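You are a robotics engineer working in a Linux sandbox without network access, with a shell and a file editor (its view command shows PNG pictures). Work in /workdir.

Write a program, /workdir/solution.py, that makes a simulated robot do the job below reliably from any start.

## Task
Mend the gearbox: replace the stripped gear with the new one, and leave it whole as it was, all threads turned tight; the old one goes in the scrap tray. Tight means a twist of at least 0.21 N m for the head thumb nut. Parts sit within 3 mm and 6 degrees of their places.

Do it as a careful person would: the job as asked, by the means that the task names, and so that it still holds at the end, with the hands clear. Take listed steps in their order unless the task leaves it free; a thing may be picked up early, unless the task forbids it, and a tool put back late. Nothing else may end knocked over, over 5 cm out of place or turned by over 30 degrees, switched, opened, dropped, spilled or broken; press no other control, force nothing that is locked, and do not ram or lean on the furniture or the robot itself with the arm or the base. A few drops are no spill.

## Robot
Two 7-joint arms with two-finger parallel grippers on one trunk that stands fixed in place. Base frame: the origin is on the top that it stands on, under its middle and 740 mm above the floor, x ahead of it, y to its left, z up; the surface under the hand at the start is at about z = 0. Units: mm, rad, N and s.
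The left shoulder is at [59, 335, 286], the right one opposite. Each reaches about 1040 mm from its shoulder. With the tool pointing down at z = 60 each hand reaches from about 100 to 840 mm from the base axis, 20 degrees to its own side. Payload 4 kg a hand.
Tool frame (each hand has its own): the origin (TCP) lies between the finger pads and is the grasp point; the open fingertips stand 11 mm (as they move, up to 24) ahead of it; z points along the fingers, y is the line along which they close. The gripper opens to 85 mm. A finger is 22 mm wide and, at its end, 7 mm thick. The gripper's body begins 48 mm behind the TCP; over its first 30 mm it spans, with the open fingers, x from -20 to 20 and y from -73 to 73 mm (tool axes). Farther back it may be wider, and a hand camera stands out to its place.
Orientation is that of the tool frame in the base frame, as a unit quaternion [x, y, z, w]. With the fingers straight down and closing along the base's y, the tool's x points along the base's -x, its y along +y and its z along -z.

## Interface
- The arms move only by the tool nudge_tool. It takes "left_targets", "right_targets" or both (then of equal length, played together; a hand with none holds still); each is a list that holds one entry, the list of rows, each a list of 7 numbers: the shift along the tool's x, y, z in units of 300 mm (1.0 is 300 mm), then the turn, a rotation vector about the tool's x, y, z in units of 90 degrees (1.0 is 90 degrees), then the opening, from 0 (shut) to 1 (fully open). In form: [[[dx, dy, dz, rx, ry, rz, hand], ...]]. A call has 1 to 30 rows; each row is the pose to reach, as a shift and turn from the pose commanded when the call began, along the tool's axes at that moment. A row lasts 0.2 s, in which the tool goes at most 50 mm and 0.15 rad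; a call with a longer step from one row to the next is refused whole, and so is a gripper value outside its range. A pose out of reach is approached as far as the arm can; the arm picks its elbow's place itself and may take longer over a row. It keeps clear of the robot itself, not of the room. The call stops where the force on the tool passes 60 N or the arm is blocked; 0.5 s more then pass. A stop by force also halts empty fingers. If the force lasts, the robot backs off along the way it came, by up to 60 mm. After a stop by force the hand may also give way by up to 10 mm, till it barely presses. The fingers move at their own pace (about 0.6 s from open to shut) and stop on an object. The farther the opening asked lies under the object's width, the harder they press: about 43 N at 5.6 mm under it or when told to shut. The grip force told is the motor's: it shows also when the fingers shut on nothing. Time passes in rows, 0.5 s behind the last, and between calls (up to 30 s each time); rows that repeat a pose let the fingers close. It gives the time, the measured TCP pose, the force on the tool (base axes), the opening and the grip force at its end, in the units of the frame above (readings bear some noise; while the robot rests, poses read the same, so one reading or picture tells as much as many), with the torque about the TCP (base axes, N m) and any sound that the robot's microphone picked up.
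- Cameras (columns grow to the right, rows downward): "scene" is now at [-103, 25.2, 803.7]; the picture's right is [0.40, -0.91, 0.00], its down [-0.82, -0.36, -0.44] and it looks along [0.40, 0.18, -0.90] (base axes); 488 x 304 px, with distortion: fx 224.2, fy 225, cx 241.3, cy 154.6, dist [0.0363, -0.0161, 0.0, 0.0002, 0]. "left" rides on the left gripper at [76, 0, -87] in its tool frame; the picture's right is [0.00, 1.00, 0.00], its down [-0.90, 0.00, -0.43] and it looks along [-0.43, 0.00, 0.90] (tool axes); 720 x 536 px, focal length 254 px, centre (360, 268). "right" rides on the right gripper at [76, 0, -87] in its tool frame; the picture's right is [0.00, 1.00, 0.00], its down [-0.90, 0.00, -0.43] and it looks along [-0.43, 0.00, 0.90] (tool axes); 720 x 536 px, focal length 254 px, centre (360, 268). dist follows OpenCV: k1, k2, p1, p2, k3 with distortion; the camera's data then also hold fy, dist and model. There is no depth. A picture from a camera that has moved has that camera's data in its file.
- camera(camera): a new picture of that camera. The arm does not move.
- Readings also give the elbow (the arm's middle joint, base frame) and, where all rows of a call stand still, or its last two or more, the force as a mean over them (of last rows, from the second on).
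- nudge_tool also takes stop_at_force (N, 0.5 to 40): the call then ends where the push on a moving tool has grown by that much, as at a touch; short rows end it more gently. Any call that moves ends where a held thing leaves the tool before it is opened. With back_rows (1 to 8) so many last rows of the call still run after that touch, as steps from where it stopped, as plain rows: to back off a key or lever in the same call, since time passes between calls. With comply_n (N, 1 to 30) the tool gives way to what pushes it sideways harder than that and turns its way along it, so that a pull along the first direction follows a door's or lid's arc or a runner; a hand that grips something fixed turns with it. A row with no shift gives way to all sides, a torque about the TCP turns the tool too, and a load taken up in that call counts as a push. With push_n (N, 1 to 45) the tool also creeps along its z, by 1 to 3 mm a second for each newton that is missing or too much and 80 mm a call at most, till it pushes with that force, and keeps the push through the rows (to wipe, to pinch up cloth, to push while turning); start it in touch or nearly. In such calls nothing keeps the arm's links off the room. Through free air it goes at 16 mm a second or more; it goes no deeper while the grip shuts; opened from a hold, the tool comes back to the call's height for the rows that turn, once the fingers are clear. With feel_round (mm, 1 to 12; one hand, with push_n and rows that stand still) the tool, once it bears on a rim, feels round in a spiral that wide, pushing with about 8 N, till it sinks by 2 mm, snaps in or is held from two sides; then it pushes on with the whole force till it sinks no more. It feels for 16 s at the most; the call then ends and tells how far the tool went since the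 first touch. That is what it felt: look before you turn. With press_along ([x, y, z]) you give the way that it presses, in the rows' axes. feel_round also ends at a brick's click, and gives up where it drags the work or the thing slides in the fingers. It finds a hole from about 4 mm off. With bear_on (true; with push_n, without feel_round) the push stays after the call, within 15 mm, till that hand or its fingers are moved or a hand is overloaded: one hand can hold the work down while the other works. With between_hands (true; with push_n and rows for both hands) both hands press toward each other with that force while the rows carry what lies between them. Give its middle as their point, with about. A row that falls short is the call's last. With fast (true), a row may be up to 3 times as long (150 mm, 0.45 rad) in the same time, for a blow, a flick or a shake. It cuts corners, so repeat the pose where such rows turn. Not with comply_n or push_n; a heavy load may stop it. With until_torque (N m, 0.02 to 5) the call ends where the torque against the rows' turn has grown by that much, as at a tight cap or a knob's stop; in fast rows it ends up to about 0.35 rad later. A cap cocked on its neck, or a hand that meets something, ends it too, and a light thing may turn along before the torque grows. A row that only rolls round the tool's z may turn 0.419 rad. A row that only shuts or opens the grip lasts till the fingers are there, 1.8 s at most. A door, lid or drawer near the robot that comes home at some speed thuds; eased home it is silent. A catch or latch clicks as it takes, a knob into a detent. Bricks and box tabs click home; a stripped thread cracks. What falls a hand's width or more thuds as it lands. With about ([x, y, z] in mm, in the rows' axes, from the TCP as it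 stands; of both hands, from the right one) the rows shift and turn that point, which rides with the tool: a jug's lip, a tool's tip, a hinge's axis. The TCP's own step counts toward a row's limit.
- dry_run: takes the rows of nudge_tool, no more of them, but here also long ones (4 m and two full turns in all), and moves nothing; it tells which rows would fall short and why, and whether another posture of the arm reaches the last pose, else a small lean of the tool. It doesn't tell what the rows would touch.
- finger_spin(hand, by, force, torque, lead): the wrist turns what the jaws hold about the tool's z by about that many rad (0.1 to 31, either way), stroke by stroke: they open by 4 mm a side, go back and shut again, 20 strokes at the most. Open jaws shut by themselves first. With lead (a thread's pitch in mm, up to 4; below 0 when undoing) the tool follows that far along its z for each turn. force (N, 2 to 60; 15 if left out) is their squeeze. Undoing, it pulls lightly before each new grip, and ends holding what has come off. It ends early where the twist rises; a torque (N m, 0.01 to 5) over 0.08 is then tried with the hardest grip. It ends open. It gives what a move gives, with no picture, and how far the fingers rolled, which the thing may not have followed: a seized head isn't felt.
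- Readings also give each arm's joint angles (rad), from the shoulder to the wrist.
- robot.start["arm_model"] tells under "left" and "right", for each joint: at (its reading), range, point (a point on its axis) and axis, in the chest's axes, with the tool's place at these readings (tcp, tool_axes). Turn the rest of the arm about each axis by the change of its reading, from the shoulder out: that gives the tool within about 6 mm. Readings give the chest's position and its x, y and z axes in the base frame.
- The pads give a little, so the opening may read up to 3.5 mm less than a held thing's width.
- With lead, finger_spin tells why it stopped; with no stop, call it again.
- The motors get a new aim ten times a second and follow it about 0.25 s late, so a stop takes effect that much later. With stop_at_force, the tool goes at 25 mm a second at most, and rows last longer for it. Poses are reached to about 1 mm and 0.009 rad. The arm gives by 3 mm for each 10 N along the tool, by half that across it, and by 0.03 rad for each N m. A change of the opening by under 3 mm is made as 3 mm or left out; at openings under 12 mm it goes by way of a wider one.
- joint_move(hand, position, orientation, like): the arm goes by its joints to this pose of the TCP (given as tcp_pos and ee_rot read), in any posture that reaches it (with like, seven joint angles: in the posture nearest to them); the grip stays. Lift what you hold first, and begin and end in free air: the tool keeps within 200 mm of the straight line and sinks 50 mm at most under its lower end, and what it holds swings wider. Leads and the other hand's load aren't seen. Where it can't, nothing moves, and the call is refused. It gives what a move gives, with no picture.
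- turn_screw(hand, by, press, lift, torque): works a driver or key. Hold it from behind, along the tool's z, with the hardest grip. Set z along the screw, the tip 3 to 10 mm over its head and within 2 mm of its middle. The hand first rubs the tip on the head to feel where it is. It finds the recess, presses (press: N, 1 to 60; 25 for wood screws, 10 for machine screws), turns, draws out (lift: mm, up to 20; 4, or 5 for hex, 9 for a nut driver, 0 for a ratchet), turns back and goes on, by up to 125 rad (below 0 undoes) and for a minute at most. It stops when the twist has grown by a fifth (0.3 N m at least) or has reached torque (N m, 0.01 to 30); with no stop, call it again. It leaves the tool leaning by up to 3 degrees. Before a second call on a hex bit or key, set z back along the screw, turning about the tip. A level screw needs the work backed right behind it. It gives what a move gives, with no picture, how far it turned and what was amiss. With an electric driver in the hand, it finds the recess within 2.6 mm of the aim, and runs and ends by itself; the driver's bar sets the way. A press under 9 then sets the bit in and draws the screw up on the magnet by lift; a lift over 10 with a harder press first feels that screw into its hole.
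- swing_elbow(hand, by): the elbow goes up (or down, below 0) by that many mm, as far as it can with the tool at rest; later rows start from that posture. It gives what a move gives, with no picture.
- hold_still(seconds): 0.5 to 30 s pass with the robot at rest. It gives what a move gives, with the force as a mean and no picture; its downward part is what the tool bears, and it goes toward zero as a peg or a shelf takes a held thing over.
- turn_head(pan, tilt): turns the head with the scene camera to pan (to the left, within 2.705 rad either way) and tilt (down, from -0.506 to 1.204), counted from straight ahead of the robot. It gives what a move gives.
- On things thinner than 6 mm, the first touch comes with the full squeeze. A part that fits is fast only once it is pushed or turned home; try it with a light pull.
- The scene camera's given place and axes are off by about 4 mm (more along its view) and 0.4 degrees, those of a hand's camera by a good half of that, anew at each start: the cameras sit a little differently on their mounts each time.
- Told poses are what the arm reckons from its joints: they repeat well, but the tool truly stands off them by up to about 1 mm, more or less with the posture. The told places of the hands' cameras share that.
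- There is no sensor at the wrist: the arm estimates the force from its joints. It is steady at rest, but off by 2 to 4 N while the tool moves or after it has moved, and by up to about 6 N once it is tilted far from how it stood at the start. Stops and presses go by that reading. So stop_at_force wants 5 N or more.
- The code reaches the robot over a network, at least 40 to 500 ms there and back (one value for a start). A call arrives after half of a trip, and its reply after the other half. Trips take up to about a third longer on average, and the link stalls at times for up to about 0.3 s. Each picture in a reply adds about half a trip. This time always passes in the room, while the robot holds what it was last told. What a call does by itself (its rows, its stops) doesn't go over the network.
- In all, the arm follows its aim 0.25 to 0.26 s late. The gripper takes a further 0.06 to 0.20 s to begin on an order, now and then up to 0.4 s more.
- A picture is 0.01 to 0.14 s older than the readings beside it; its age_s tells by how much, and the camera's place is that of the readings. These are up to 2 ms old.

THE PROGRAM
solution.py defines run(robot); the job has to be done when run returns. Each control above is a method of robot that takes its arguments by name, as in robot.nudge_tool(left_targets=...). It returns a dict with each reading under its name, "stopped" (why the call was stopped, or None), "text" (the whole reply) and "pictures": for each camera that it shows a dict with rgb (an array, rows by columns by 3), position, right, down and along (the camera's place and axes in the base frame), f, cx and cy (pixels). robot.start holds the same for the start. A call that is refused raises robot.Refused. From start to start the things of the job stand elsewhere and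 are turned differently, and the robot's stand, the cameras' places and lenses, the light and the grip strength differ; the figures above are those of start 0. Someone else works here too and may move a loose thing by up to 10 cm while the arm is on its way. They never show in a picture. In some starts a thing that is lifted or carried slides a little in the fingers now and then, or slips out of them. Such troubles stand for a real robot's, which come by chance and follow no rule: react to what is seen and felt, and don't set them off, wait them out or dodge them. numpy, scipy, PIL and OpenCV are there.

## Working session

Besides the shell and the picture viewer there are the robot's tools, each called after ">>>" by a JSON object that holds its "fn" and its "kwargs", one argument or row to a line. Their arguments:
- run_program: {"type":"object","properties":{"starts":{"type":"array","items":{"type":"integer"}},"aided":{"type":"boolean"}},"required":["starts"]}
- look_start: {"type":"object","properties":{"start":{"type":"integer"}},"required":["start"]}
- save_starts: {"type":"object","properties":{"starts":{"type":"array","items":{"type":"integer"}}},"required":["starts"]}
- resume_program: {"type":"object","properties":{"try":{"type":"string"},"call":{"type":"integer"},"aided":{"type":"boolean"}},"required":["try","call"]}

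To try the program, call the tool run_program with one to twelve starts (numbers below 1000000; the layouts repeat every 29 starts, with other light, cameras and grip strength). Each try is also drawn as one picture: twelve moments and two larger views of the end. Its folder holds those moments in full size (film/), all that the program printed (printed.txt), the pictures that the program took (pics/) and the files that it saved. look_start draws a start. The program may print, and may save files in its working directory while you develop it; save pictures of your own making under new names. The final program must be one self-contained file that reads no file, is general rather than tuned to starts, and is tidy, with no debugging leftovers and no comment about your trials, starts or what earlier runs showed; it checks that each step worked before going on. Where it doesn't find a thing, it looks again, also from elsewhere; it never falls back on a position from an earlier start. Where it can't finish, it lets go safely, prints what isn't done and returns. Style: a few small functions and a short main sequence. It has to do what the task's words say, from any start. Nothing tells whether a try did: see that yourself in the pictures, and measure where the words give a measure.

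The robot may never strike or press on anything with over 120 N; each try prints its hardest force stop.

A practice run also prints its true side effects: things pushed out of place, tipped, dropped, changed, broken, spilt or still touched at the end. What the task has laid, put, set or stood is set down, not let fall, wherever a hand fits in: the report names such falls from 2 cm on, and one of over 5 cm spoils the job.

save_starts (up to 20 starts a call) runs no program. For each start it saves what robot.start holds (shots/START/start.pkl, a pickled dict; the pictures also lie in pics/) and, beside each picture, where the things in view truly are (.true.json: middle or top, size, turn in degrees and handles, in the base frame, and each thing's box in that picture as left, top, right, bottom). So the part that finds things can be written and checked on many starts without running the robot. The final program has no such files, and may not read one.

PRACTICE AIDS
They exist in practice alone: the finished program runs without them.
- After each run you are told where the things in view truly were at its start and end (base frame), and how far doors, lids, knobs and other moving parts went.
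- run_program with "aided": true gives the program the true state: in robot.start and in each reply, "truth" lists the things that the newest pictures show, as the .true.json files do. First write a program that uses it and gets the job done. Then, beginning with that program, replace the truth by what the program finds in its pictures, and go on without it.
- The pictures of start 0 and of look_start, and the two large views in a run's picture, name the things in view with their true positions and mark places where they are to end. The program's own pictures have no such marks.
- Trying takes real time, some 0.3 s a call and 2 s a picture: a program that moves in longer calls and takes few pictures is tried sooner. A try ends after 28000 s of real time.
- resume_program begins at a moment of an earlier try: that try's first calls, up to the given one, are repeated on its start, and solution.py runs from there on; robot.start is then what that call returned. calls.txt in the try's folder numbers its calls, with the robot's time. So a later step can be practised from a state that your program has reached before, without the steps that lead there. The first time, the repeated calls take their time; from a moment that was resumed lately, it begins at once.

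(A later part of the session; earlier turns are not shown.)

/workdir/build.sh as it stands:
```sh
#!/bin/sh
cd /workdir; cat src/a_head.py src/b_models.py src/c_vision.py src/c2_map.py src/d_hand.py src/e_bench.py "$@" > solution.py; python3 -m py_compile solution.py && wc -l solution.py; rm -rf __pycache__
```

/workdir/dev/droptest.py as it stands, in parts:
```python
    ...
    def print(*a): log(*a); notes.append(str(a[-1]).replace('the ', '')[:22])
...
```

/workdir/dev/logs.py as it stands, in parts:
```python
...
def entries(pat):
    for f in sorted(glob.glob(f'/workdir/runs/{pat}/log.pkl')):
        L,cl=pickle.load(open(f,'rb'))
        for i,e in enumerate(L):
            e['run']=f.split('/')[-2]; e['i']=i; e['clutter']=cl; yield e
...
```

View /workdir/runs/040_start108/film.png

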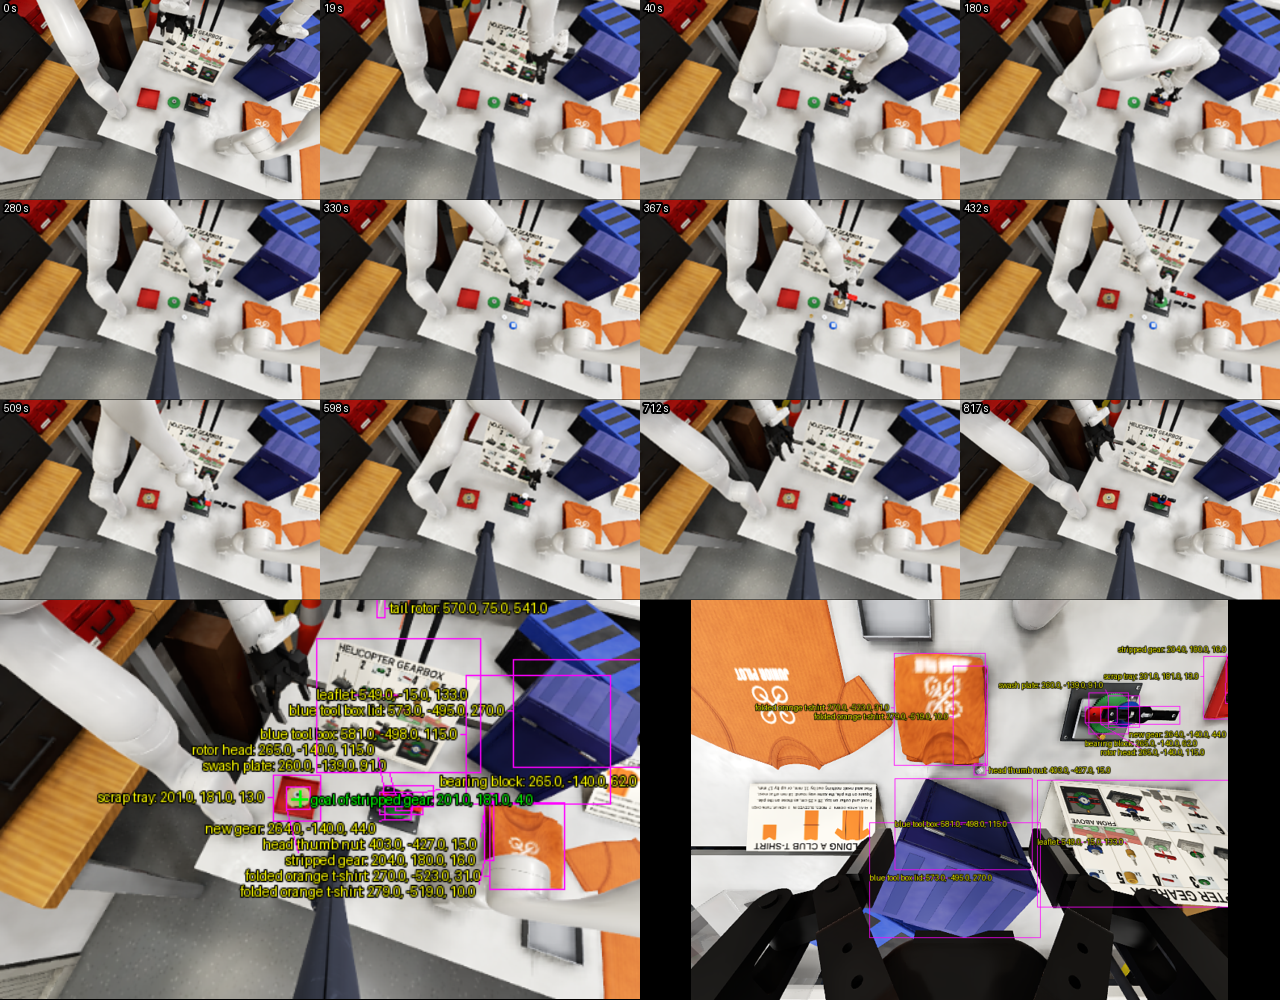

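View /workdir/runs/040_start109/film.png

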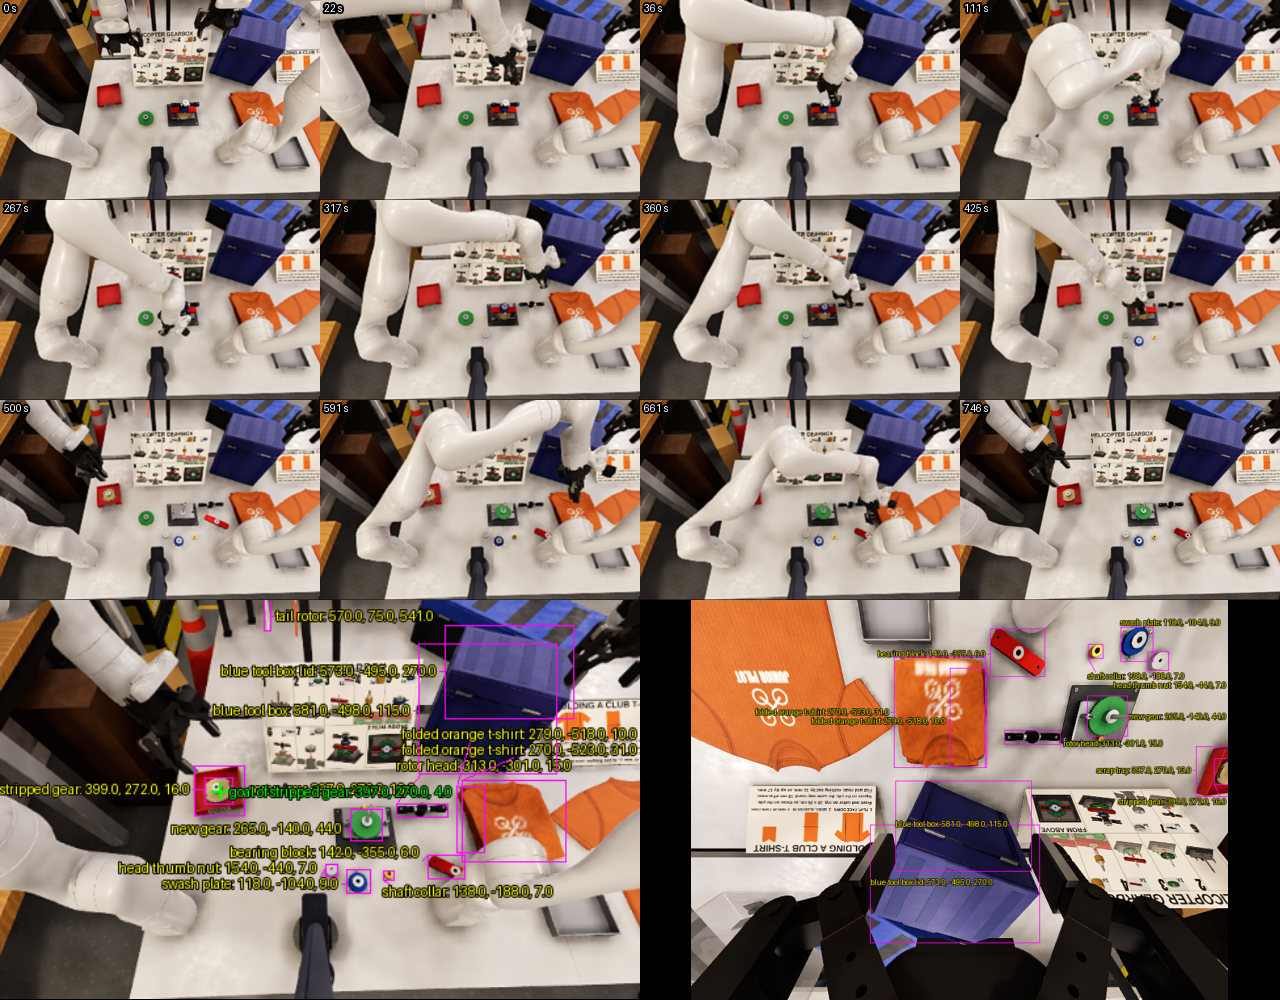

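```bash
cd /workdir; ls runs/040_start108/pics | head -5; ls runs/040_start108/pics | wc -l; cat runs/040_start108/pics/$(ls runs/040_start108/pics | grep json | head -1); sed -n 20,45p runs/040_start108/calls.txt | tr '\n' ';'
```

```text
000_left.json
000_left.png
000_right.json
000_right.png
000_scene.json
162
{"position": [287.1, 100.7, 476.9], "right": [-0.0011, 1.0, -0.0012], "down": [0.9028, 0.0016, 0.4301], "along": [0.4301, -0.0006, -0.9028], "f": 254.2, "cx": 360.0, "cy": 268.0, "age_s": 0.052}20 44.4 s camera;21 45.4 s nudge_tool;22 46.9 s nudge_tool;23 109.2 s finger_spin;24 179.7 s finger_spin;25 248.5 s finger_spin;26 249.0 s dry_run;27 254.0 s nudge_tool;28 259.0 s nudge_tool;29 263.9 s nudge_tool;30 267.3 s nudge_tool;31 270.3 s nudge_tool;32 271.3 s nudge_tool;33 272.0 s nudge_tool;34 273.6 s nudge_tool;35 273.7 s camera;36 274.0 s dry_run;37 274.8 s nudge_tool;38 279.6 s nudge_tool;39 279.6 s camera;40 280.6 s nudge_tool;41 282.8 s nudge_tool;42 284.4 s nudge_tool;43 287.6 s nudge_tool;44 288.0 s dry_run;45 292.6 s nudge_tool;
```

```bash
cd /workdir; cat > dev/strip.py <<'EOF'
import sys,glob,cv2,numpy as np
run,t0,t1=sys.argv[1],float(sys.argv[2]),float(sys.argv[3])
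calls={int(l.split()[0]):float(l.split()[1]) for l in open(f'/workdir/runs/{run}/calls.txt') if l[0].isdigit()}
cams=[int(l.split()[0]) for l in open(f'/workdir/runs/{run}/calls.txt') if l.strip().endswith('camera')]
pics=[p for p in sorted(glob.glob(f'/workdir/runs/{run}/pics/*_left.png')) if not p.split('/')[-1].startswith('000')]
tiles=[]
for c,p in zip(cams,pics):
    if t0<=calls[c]<=t1:
        im=cv2.resize(cv2.imread(p),(400,298),interpolation=cv2.INTER_AREA); cv2.putText(im,f"{p.split('/')[-1][:3]} call {c} {calls[c]:.0f}s",(4,16),0,0.55,(255,0,255),2); tiles.append(im)
print(len(cams),len(pics),len(tiles)); tiles=tiles[:12]; tiles+=[tiles[0]*0]*(-len(tiles)%4)
cv2.imwrite('/tmp/strip.png',np.vstack([np.hstack(tiles[i:i+4]) for i in range(0,len(tiles),4)]))
EOF
python3 dev/strip.py 040_start108 425 535
```

```text
78 78 14
```

View /tmp/strip.png

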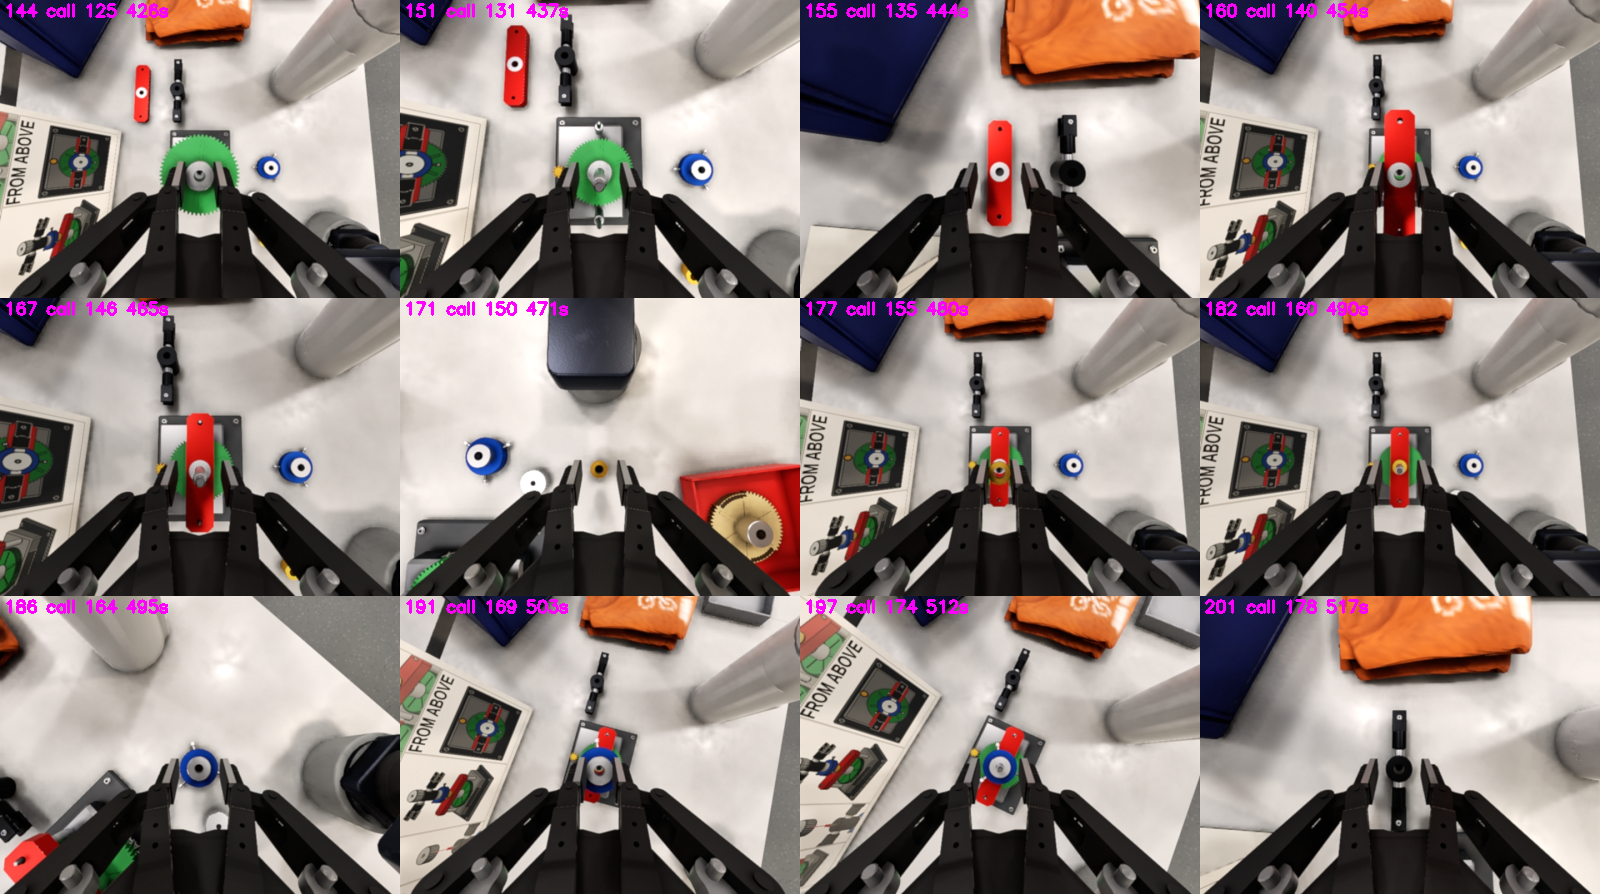

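```bash
cd /workdir; python3 dev/strip.py 040_start108 520 612; awk '$2>530 && $2<600' runs/040_start108/calls.txt | tr '\n' ';'
```

```text
78 78 14
185 530.5 s nudge_tool;186 531.7 s nudge_tool;187 533.5 s nudge_tool;188 533.6 s camera;189 533.9 s dry_run;190 534.6 s nudge_tool;191 538.6 s nudge_tool;192 538.7 s camera;193 539.6 s nudge_tool;194 542.2 s nudge_tool;195 543.2 s nudge_tool;196 547.0 s nudge_tool;197 547.0 s camera;198 548.0 s nudge_tool;199 549.5 s nudge_tool;200 550.3 s nudge_tool;201 550.3 s camera;202 551.3 s nudge_tool;203 552.6 s nudge_tool;204 553.6 s nudge_tool;205 555.2 s nudge_tool;206 555.2 s camera;207 555.5 s dry_run;208 557.7 s nudge_tool;209 557.7 s camera;210 558.4 s dry_run;211 561.1 s nudge_tool;212 561.2 s camera;213 561.5 s dry_run;214 564.6 s nudge_tool;215 564.7 s camera;216 564.9 s dry_run;217 567.5 s nudge_tool;218 567.6 s camera;219 569.8 s nudge_tool;220 572.2 s nudge_tool;221 576.3 s nudge_tool;222 581.6 s joint_move;223 581.6 s dry_run;224 586.6 s nudge_tool;225 588.0 s nudge_tool;226 588.1 s camera;227 588.7 s dry_run;228 591.7 s nudge_tool;229 591.8 s camera;230 592.0 s dry_run;231 595.0 s nudge_tool;232 595.0 s camera;233 595.3 s dry_run;234 597.9 s nudge_tool;235 598.0 s camera;
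```

View /tmp/strip.png

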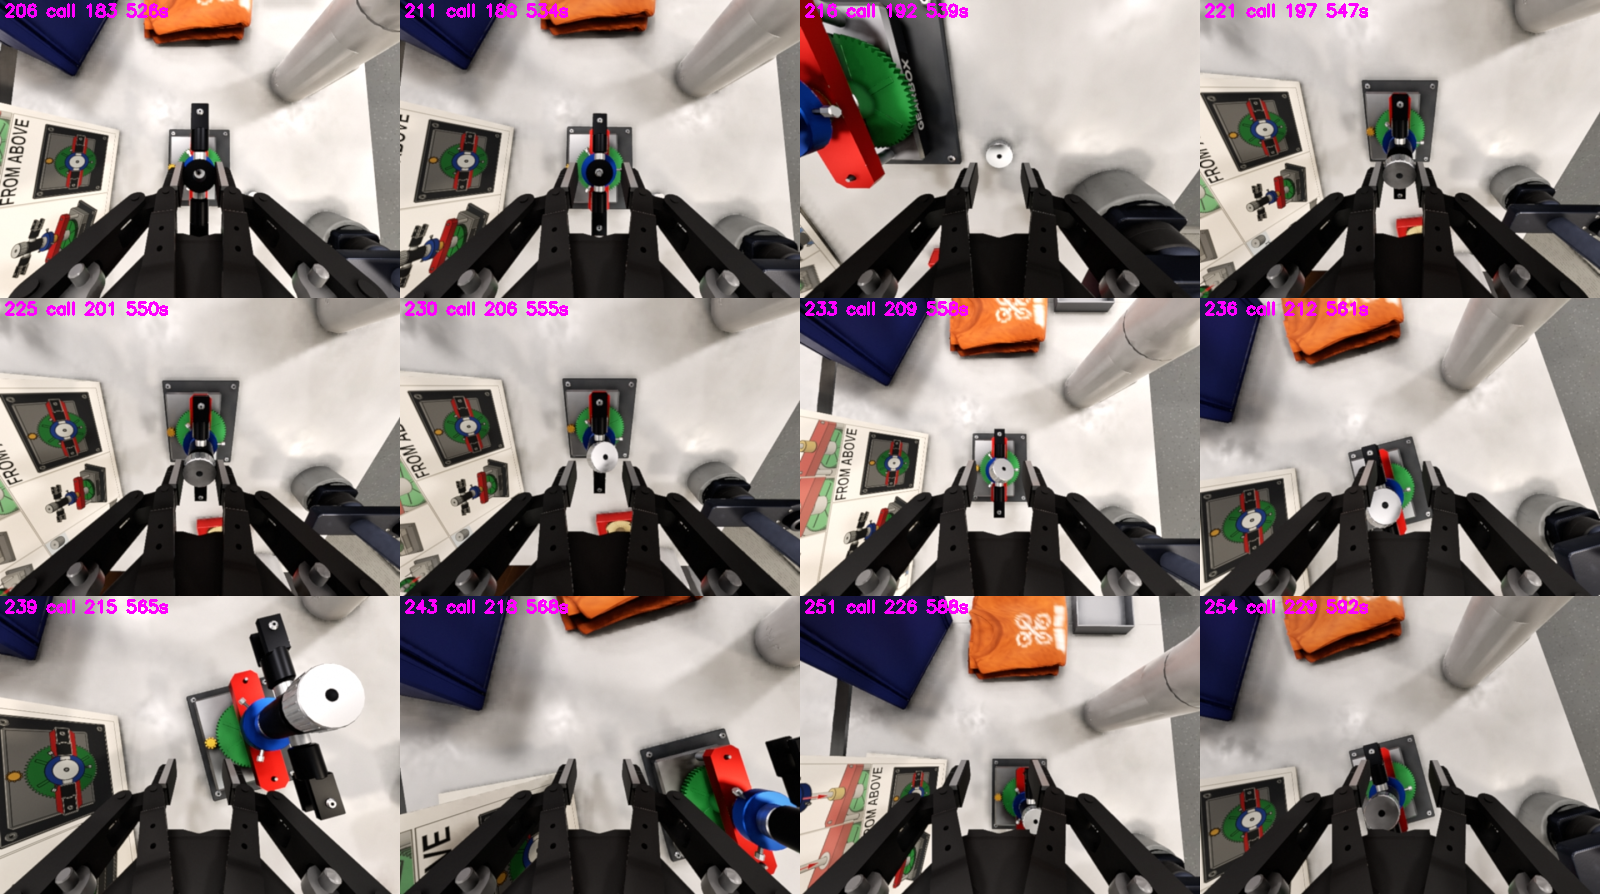

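```bash
cd /workdir; cp solution.py old/solution040.py; ./build.sh dev/harness.py; cat dev/show.sh; python3 dev/strip.py 040_start107 440 700
```

```text
1238 solution.py
#!/bin/sh
awk -v a=$2 -v b=$3 '$1>=a && $1<=b' /workdir/runs/$1/verbose.txt | grep -v "settle\|TAKE" | sed 's/ F \[.*\] q \[[^]]*\]//; s/  */ /g' | cut -c1-${4:-140}
50 50 26
```

>>> {"fn": "run_program", "kwargs": {
  "starts": [106,107,108],
  "aided": true
}}

```text
start 106: the program ran to its end; ended at 1287 s after 401 calls; force stops 0; side effects: none; picture: runs/041_start106/film.png
truly, at the start (base frame, mm): new gear middle [150.0, 31.0, 12.0], turned 77.0 degrees; bearing block middle [315.0, -90.0, 62.0], turned -90.0 degrees; swash plate middle [310.0, -90.0, 91.0], turned -90.0 degrees; rotor head middle [315.0, -90.0, 115.0], turned -90.0 degrees; head thumb nut middle [315.0, -90.0, 136.0], turned -90.0 degrees; stripped gear middle [315.0, -90.0, 44.0], turned -90.0 degrees; scrap tray top [345.0, 270.0, 4.0], turned -39.0 degrees; leaflet middle [580.0, -29.0, 133.0], turned -93.0 degrees; blue tool box lid middle [623.0, -445.0, 270.0], turned to -0.0 degrees (shut 0.0, open 100.0); blue tool box middle [631.0, -448.0, 115.0], turned 65.0 degrees; scrap tray middle [345.0, 270.0, 13.0], turned -39.0 degrees; folded orange t-shirt middle [320.0, -473.0, 31.0], turned -89.0 degrees
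truly, at the end (base frame, mm): new gear middle [315.0, -90.0, 44.0], turned 168.0 degrees; bearing block middle [315.0, -90.0, 62.0], turned -90.0 degrees; swash plate middle [310.0, -90.0, 91.0], turned -91.0 degrees; rotor head middle [315.0, -90.0, 115.0], turned -92.0 degrees; head thumb nut middle [316.0, -90.0, 136.0], turned -57.0 degrees; stripped gear middle [347.0, 269.0, 16.0], turned -134.0 degrees; scrap tray top [345.0, 270.0, 4.0], turned -39.0 degrees; blue tool box lid middle [623.0, -445.0, 270.0], turned to -0.0 degrees (shut 0.0, open 100.0); scrap tray middle [345.0, 270.0, 13.0], turned -39.0 degrees; folded orange t-shirt middle [320.0, -473.0, 31.0], turned -89.0 degrees; folded orange t-shirt middle [328.0, -468.0, 10.0], turned -91.0 degrees; leaflet middle [583.0, -28.0, 133.0], turned -92.0 degrees; blue tool box middle [631.0, -448.0, 115.0], turned 65.0 degrees
truly, parts that move: blue tool box lid turns from 0 (shut) to 100 (open) degrees: -0 at the start, -0 to -0 on the way, -0 at the end
455 Setback: the bearing block slipped out of the fingers
626 Setback: the fingers cannot get at the thumb nut
899 Setback: the nut does not get tight at the end of its thread
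1186 Setback: the nut does not get tight at the end of its thread
1212 Setback: the fingers cannot get at the thumb nut
1238 Setback: the fingers cannot get at the thumb nut
1273 Setback: the fingers cannot get at the thumb nut
1287 Not done: screw on thumb nut

start 107: the program ran to its end; ended at 808 s after 231 calls; force stops 0; side effects: none; picture: runs/041_start107/film.png
truly, at the start (base frame, mm): new gear middle [250.0, 116.0, 12.0], turned -177.0 degrees; bearing block middle [315.0, -140.0, 62.0], turned -90.0 degrees; swash plate middle [310.0, -140.0, 91.0], turned -90.0 degrees; rotor head middle [315.0, -140.0, 115.0], turned -90.0 degrees; head thumb nut middle [315.0, -140.0, 136.0], turned -90.0 degrees; stripped gear middle [315.0, -140.0, 44.0], turned -90.0 degrees; scrap tray top [409.0, 270.0, 4.0], turned -105.0 degrees; leaflet middle [548.0, -50.0, 133.0], turned -80.0 degrees; scrap tray middle [409.0, 270.0, 13.0], turned -105.0 degrees
truly, at the end (base frame, mm): new gear middle [315.0, -140.0, 44.0], turned -87.0 degrees; bearing block middle [315.0, -141.0, 62.0], turned -90.0 degrees; swash plate middle [310.0, -141.0, 91.0], turned -90.0 degrees; rotor head middle [315.0, -140.0, 115.0], turned -90.0 degrees; head thumb nut middle [315.0, -140.0, 136.0], turned 56.0 degrees; stripped gear middle [407.0, 271.0, 16.0], turned -105.0 degrees; scrap tray top [409.0, 270.0, 4.0], turned -105.0 degrees; blue tool box lid middle [623.0, -495.0, 270.0], turned to -0.0 degrees (shut 0.0, open 100.0); scrap tray middle [409.0, 270.0, 13.0], turned -105.0 degrees; folded orange t-shirt middle [320.0, -523.0, 31.0], turned -89.0 degrees; folded orange t-shirt middle [328.0, -518.0, 10.0], turned -91.0 degrees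; leaflet middle [548.0, -50.0, 133.0], turned -80.0 degrees; blue tool box middle [631.0, -498.0, 115.0], turned 65.0 degrees
truly, parts that move: blue tool box lid turns from 0 (shut) to 100 (open) degrees: -0 at the start, -0 to -0 on the way, -0 at the end
808 The gearbox is mended.

start 108: the program ran to its end; ended at 802 s after 224 calls; force stops 0; side effects: none; picture: runs/041_start108/film.png
truly, at the start (base frame, mm): new gear middle [231.0, 13.0, 12.0], turned 25.0 degrees; bearing block middle [265.0, -140.0, 62.0], turned -90.0 degrees; swash plate middle [260.0, -140.0, 91.0], turned -90.0 degrees; rotor head middle [265.0, -140.0, 115.0], turned -90.0 degrees; head thumb nut middle [265.0, -140.0, 136.0], turned -90.0 degrees; stripped gear middle [265.0, -140.0, 44.0], turned -90.0 degrees; scrap tray top [201.0, 181.0, 4.0], turned -172.0 degrees; blue tool box lid middle [573.0, -495.0, 270.0], turned to -0.0 degrees (shut 0.0, open 100.0); tail rotor middle [570.0, 75.0, 541.0], turned to -0.0 degrees (shut 0.0, open 360.0); blue tool box middle [581.0, -498.0, 115.0], turned 65.0 degrees; leaflet middle [549.0, -15.0, 133.0], turned -95.0 degrees; scrap tray middle [201.0, 181.0, 13.0], turned -172.0 degrees; folded orange t-shirt middle [270.0, -523.0, 31.0], turned -89.0 degrees; folded orange t-shirt middle [279.0, -518.0, 10.0], turned -91.0 degrees
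truly, at the end (base frame, mm): new gear middle [265.0, -140.0, 44.0], turned 85.0 degrees; bearing block middle [265.0, -140.0, 62.0], turned -91.0 degrees; swash plate middle [260.0, -140.0, 91.0], turned -89.0 degrees; rotor head middle [265.0, -140.0, 115.0], turned -90.0 degrees; head thumb nut middle [265.0, -140.0, 136.0], turned -36.0 degrees; stripped gear middle [203.0, 179.0, 16.0], turned 180.0 degrees; scrap tray top [201.0, 181.0, 4.0], turned -172.0 degrees; blue tool box lid middle [573.0, -495.0, 270.0], turned to -0.0 degrees (shut 0.0, open 100.0); scrap tray middle [201.0, 181.0, 13.0], turned -172.0 degrees; tail rotor middle [570.0, 75.0, 541.0], turned to -0.0 degrees (shut 0.0, open 360.0); folded orange t-shirt middle [270.0, -523.0, 31.0], turned -89.0 degrees; blue tool box middle [581.0, -498.0, 115.0], turned 65.0 degrees; leaflet middle [549.0, -15.0, 133.0], turned -95.0 degrees; folded orange t-shirt middle [279.0, -518.0, 10.0], turned -91.0 degrees
truly, parts that move: blue tool box lid turns from 0 (shut) to 100 (open) degrees: -0 at the start, -0 to -0 on the way, -0 at the end; tail rotor turns from 0 (shut) to 360 (open) degrees: -0 at the start, -0 to -0 on the way, -0 at the end
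802 The gearbox is mended.
```

```bash
cd /workdir; sh dev/show.sh 041_start106 580 720 175 | head -75
```

```text
 581.0 . l [313.2 -84.5 183.6] h112 p30 w27.8 
 581.0 LOWER
 584.6 . l [312.7 -84.7 132.7] h112 p30 w27.8 ['stopped in row 14 (left hand): the force on the tool changed by as much as was asked; the commanded pose now l']
 584.6 lower -> -1.3
 585.6 . l [312.7 -84.7 132.6] h112 p30 w40.0 
 587.4 . l [312.8 -84.5 161.6] h112 p30 w40.0 
 587.4 track #40 0.97 [315.3 -90.9 98.6] y-89.9 t0
 587.4 see rotor head True [314.8 -90.8 100. ] y-89.9 t0 true [315.0, -90.0, 115.0] -90.0 tilt 0 ERR [-0.2 -0.8 0. ] 0.1
 587.4 SCREW_ON thumb nut
 587.4 FIT thumb nut
 587.4 grip 0 lean 0
 589.0 . l [312.7 -84.5 161.5] h112 p30 w43.3 
 592.8 . l [187.1 -60.1 62.3] h90 p0 w43.3 
 592.8 track #41 0.87 [187.1 -59.6 0. ] y90.2 t0
 592.8 track #41 0.86 [187.1 -59.6 0. ] y90.2 t0
 592.8 see thumb nut True [187.1 -59.6 0. ] y90.2 t0 true [187.0, -59.0, 7.0] 66.0 tilt 0 ERR [ 0.1 -0.6 -0.5] -0.0
 593.9 . l [187.2 -60.1 62.4] h90 p0 w43.3 
 596.5 . l [186.8 -59.8 25.6] h90 p0 w43.3 
 597.7 . l [186.7 -59.7 25.5] h90 p0 w29.6 
 597.7 SLIDE_ON thumb nut
 601.2 . l [315. -90.4 174.9] h90 p0 w29.6 
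 601.2 track #42 0.97 [314.7 -89.1 148.5] y90.7 t0
 601.2 held [-0.5 0.8 -1.5 0. -0. 0. ] true [315.0, -90.0, 156.0] 67.0 tilt 0 ERR [-0.3 0.9 -1. ] -0.0
 602.3 . l [314.1 -92.8 175.1] h90 p0 w29.6 
 602.3 LOWER
 603.9 . l [313.8 -91.9 167.4] h90 p0 w29.6 ['stopped in row 5 (left hand): the force on the tool changed by as much as was asked; the commanded pose now li']
 603.9 lower -> 4.4
 604.7 . l [313.9 -92.3 171.5] h90 p0 w29.6 
 604.7 track #43 0.97 [313.8 -90.5 144.1] y90.7 t0
 604.7 held [ 0. 0.2 -0.3 -0. 0. 0. ] true [314.0, -91.0, 153.0] 67.0 tilt 0 ERR [-0.2 0.5 -2.4] -0.0
 605.7 . l [315.1 -92.6 170.9] h90 p0 w29.6 
 605.7 LOWER
 607.0 . l [315.1 -92.9 167.3] h90 p0 w29.6 ['stopped in row 4 (left hand): the force on the tool changed by as much as was asked; the commanded pose now li']
 607.0 lower -> 4.0
 607.8 . l [315.5 -92.8 171.4] h90 p0 w29.6 
 607.8 track #44 0.96 [314.8 -91. 144. ] y90.2 t0
 607.8 held [-0. 0.1 -0.1 0. -0. 0. ] true [315.0, -92.0, 153.0] 67.0 tilt 0 ERR [-0.2 1. -2.5] 0.0
 608.8 . l [316.2 -92.5 170.9] h91 p0 w29.6 
 608.8 LOWER
 610.2 . l [316. -92.4 167.2] h91 p0 w29.6 ['stopped in row 4 (left hand): the force on the tool changed by as much as was asked; the commanded pose now li']
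 610.2 lower -> 3.7
 611.3 . l [316. -92.4 167.1] h91 p0 w41.4 
 612.9 . l [317.1 -92.4 182.9] h91 p0 w41.4 
 612.9 track #45 0.24 [318.1 -98.5 143.1] y91.1 t0
 612.9 see thumb nut False [315.9 -91.1 139.8] y91.1 t0 true [319.0, -94.0, 145.0] 61.0 tilt 42 ERR [-3.1 2.9 1.3] -0.0
 612.9 SEARCH thumb nut
 615.5 . l [315.6 -91. 220. ] h90 p30 w41.4 
 615.5 track #46 0.69 [ 362.9 -154.8 6. ] y91.1 t0
 615.5 track #46 0.00 [315.9 -91.1 0. ] y-97.9 t90
 615.5 track #46 0.68 [ 362.8 -155. 19. ] y91.1 t180
 615.5 track #46 0.30 [317.4 -95.2 143.9] y91.1 t0
 619.0 . l [ 290.6 -114.5 160.4] h75 p30 w41.4 
 622.8 . l [388.8 -57.9 89.5] h75 p30 w41.4 
 625.8 . l [ 445.2 -156.2 89.9] h75 p30 w41.4 
 625.8 study #47 0.57 thumb nut [ 362.9 -154.8] [ 357.2 -157.3 9.6] y-2.4 t27 true [411.0, -139.0, 7.0] 91.0 tilt 180 ERR [-50.8 -17.8 8.4] -0.0 12s
 625.8 Setback: the fingers cannot get at the thumb nut
 625.8 LET_GO
 628.5 . l [ 445.1 -156.2 89.9] h75 p30 w53.6 
 630.9 . l [ 445. -155.5 299.6] h75 p30 w53.6 
 634.6 . l [288.6 200.4 329.4] h70 p28 w53.6 
 636.5 . l [290.1 200.2 329.9] h70 p28 w53.6 
 636.5 SCREW_ON thumb nut
 636.5 FIT thumb nut
 636.5 SEARCH thumb nut
 641.6 . l [ 356.5 -157.9 219.5] h90 p30 w53.6 
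 642.6 . l [ 356.6 -157.4 220. ] h90 p30 w53.6 
 642.6 track #50 0.99 [ 410.5 -139.8 0. ] y-2.4 t0
 642.6 track #50 0.00 [ 357.2 -157.3 0. ] y168.6 t90
 642.6 track #50 0.99 [ 410.6 -139.8 13. ] y-2.4 t180
 642.6 track #50 0.21 [312.6 -91.6 141.7] y-2.4 t0
 646.4 . l [ 330.2 -120.2 158.4] h90 p30 w53.6 
 649.9 . l [410.1 -39.4 90. ] h90 p30 w53.6 
 653.2 . l [ 490.8 -119.9 135.8] h90 p30 w53.6 
 653.2 study #51 0.99 thumb nut [ 410.5 -139.8] [ 410.8 -140. 0. ] y-3.6 t0 true [411.0, -139.0, 7.0] 91.0 tilt 180 ERR [-0.2 -1. -0.5] 0.0 14s
 653.2 grip 0 lean 0
```

```bash
cd /workdir; for f in runs/0[1234]*/verbose.txt; do awk -v r=$(echo $f | cut -d/ -f2 | sed 's/_start/_/') '/SLIDE_ON/{n=($3=="thumb"); if(n) s=s" |"} /LAY_ASIDE|see |LET_GO/{n=0} n&&/ held /{sub(/.*ERR/,""); gsub(/ +/," "); sub(/\] .*/,"]"); s=s $0} n&&/lower ->/{s=s">"$NF} END{if(s) print r s}' $f; done | cut -c1-200 | tail -48
```

```text
021_30 | [ 0.2 -0.8 0.6]>0.5
021_37 | [ 0.1 -1.6 0.6]>0.2
021_44 | [1. 0. 0.]>-0.3
021_49 | [-0.4 -0.6 0.8]>0.6
021_50 | [-0.2 -0.7 0.4]>-0.1
021_55 | [-0.1 -0.7 -0.2]>0.4
022_29 | [ 0.2 0.4 -1. ]>-0.4
022_30 | [-0.1 1.2 -1.3]>-1.3
022_31 | [-0.7 0. -1.2]>-0.7
022_34 | [ 0.8 0.9 -0.6]>4.8 [ 0.2 -0.7 2.2]>2.0
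022_35 | [-0.1 1.3 -0.4]>4.7 [0.2 0.3 1. ]>0.9
022_39 | [ 0.1 0.6 -0.7]>-1.3
022_45 | [0.8 1.7 0. ]>-0.7
022_53 | [ 0.4 0.1 -0.2]>-0.4
022_54 | [-1. 1.5 -0.6]>-1.5
022_57 | [-0.7 0.2 -0.3]>-0.6
025_58 | [-0.3 1. 0.2]>-0.5
025_63 | [-0.3 0.9 -0.9]>-1.5
025_67 | [ 0.1 0.7 -0.2]>-0.3
028_90 | [0.2 1.3 0.1]>-0.6
028_91 | [-1.1 0.6 -0.1]>-0.6
028_92 | [-0.5 1.5 -0.7]>4.9 [-0.8 1.4 -0.5]>4.1 [-0.2 1.5 -1.4]>5.1 [-0.7 1.3 -1. ]>5.1 [-0.2 1.2 -1.3]>-1.2
028_94 | [ 0.6 1.7 -0.3]>-1.2
028_95 | [-0.6 1.3 -1.1]>4.7 [-0.2 0.8 -0.3]>-0.1
028_96 | [-0.4 2. -2.5]>1.6
028_97 | [-1.3 0.7 -0.6]>-0.4
029_59 | [-1.3 0.8 -0.9]>5.1 [-0.4 0.4 -1.3]>5.1 [-0.3 1.1 -0.7]>4.9 [-0.5 0.9 -0.5]>4.9 [-0.9 1. -1.4]>-1.3
029_61 | [-0.9 0. 0.9]>0.3
029_62 | [-0.2 1. -0.2]>-0.3
029_63 | [ 0. 0.8 -0.9]>-1.0
029_64 | [ 0.1 -0.1 -1. ]>-0.8
029_66 | [ 0.4 0.8 -1.1]>-0.9
037_86 | [-0.8 0.6 0.2]>-5.7 | [-2.1 1.2 3.6] | [-1. 0.6 -0.3]>-6.1 | [-2.3 0.7 3.2] | [-0.8 0.8 -0. ]>-6.3 | [-2. 1.1 2.9]
038_86 | [-0.7 -0.2 -0.3]>-5.9
039_86 | [-0.6 0.3 -0.2]>-5.9
041_106 | [-0.3 0.9 -1. ]>4.4 [-0.2 0.5 -2.4]>4.0 [-0.2 1. -2.5]>3.7 | [-0.8 0.5 -1. ]>-5.7 | [ 0.1 0.1 -0.6]>-5.9
041_107 | [ 0. 1.4 -1.1]>5.2 [-0.1 1.1 -1.6]>4.9 [-0. -0.3 1. ]>6.9 [-0.4 -1. 1.2]>1.1
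041_108 | [ 0.2 1.2 -1.8]>4.5 [-0.2 1.5 -2. ]>3.8
```

```bash
cd /workdir; python3 dev/strip.py 040_start107 590 665;  awk '$2>590 && $2<640' runs/040_start107/calls.txt | tr '\n' ';'; echo; awk '$2>250 && $2<320' runs/040_start106/calls.txt | tr '\n' ';'
```

```text
50 50 11
233 590.9 s nudge_tool;234 592.4 s nudge_tool;235 596.4 s nudge_tool;236 596.4 s camera;237 597.5 s nudge_tool;238 601.2 s nudge_tool;239 602.1 s nudge_tool;240 603.9 s nudge_tool;241 604.0 s camera;242 604.2 s dry_run;243 605.0 s nudge_tool;244 609.0 s nudge_tool;245 609.0 s camera;246 610.0 s nudge_tool;247 612.5 s nudge_tool;248 614.2 s nudge_tool;249 616.5 s nudge_tool;250 617.5 s nudge_tool;251 619.4 s nudge_tool;252 622.6 s nudge_tool;253 625.8 s joint_move;254 625.8 s dry_run;255 630.6 s nudge_tool;256 630.6 s camera;257 631.3 s dry_run;258 634.5 s nudge_tool;259 634.5 s camera;260 634.7 s dry_run;261 637.7 s nudge_tool;262 637.8 s camera;263 638.0 s dry_run;
25 251.9 s finger_spin;26 253.1 s nudge_tool;27 253.6 s dry_run;28 258.6 s nudge_tool;29 263.7 s nudge_tool;30 264.7 s nudge_tool;31 267.2 s nudge_tool;32 270.3 s nudge_tool;33 275.2 s joint_move;34 275.3 s dry_run;35 279.7 s nudge_tool;36 279.8 s camera;37 280.6 s dry_run;38 284.4 s nudge_tool;39 284.5 s camera;40 284.7 s dry_run;41 287.8 s nudge_tool;42 287.9 s camera;43 288.2 s dry_run;44 291.0 s nudge_tool;45 291.1 s camera;46 292.3 s dry_run;47 293.3 s nudge_tool;48 298.3 s nudge_tool;49 299.3 s nudge_tool;50 299.4 s camera;51 300.4 s nudge_tool;52 303.0 s nudge_tool;53 304.1 s nudge_tool;54 304.7 s dry_run;55 307.5 s nudge_tool;56 310.5 s nudge_tool;57 311.5 s nudge_tool;58 312.3 s nudge_tool;59 313.9 s nudge_tool;60 313.9 s camera;61 314.2 s dry_run;62 315.0 s nudge_tool;63 318.8 s nudge_tool;64 318.9 s camera;65 319.9 s nudge_tool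;
```

View /tmp/strip.png

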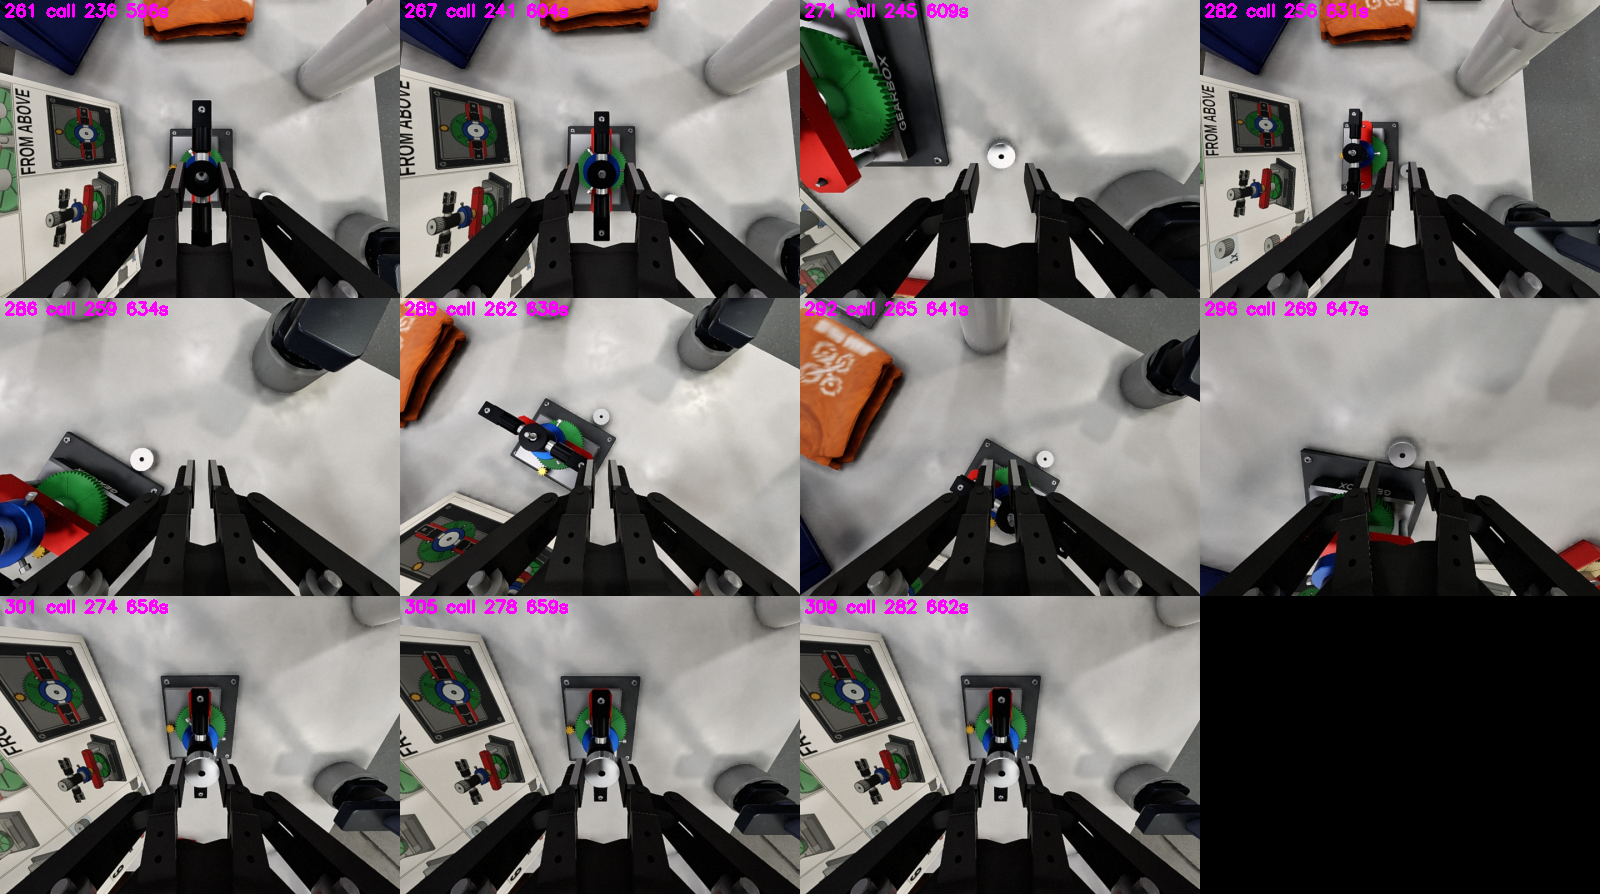

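```bash
cd /workdir; cat > dev/moves.py <<'EOF'
import sys; sys.path.insert(0,'/workdir/dev')
from logs import *
last={}; runs=set()
for e in entries('0[24]*'):
    if e['run'][:3] in ('023','024','026','027'): continue
    runs.add(e['run'])
    for t in e['truth']:
        if 'centre' not in t: continue
        k=e['run'],t['name']; c=np.array(t['centre'])
        if e['held'] and t['name'].endswith(e['held']): last.pop(k,None); continue
        if k in last:
            p,y,tt,by=last[k]
            if np.linalg.norm(c-p)>8 and abs(c[2]-p[2])<2 and t['tilt']==tt:
                n=[s for s in e['state'] if t['name'].endswith(s)]
                st=e['state'][n[0]] if n else None
                if st is None or (st[0] is not None and not st[1] and np.linalg.norm(st[0][:2,3]-c[:2])>8 and np.linalg.norm(st[0][:2,3]-p[:2])<8):
                    print(e['run'],int(e['t']),t['name'],p[:2],(c-p)[:2],int(np.linalg.norm(c-p)),int((t['yaw']-y+180)%360-180))
        last[k]=c,t['yaw'],t['tilt'],e['by']
print(len(runs))
EOF
python3 dev/moves.py
```

```text
Traceback (most recent call last):
  File "/workdir/dev/moves.py", line 18, in <module>
    last[k]=c,t['yaw'],t['tilt'],e['by']
              ~^^^^^^^
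KeyError: 'yaw'
```

```bash
cd /workdir; sed -i "s/if 'centre' not in t: continue/if 'centre' not in t or 'yaw' not in t: continue/" dev/moves.py; python3 dev/moves.py
```

```text
021_start29 311 head thumb nut [ 266. -240.] [43. 40.] 58 8
021_start30 385 swash plate [ 139. -218.] [ 4. 55.] 55 -13
025_start58 450 new gear [142.  -9.] [45. 44.] 62 -1
025_start63 520 new gear [158. 120.] [-24. -77.] 80 2
025_start64 543 rotor head [ 205. -254.] [-36. -59.] 69 -1
028_start90 346 new gear [166. -13.] [-29.  44.] 52 -3
028_start91 424 new gear [167. 193.] [29. 68.] 73 -1
028_start93 357 swash plate [ 183. -154.] [-91.  14.] 92 7
028_start94 441 new gear [195.  69.] [90. 23.] 92 0
028_start96 431 new gear [237.  63.] [  4. -59.] 59 8
028_start97 507 bearing block [ 283. -265.] [-53.  -5.] 53 -1
029_start60 881 leaflet [516.  22.] [ 75. -18.] 77 10
029_start62 408 leaflet [527. 138.] [17. -7.] 18 5
029_start63 511 rotor head [  46. -179.] [65. 13.] 66 0
67
```

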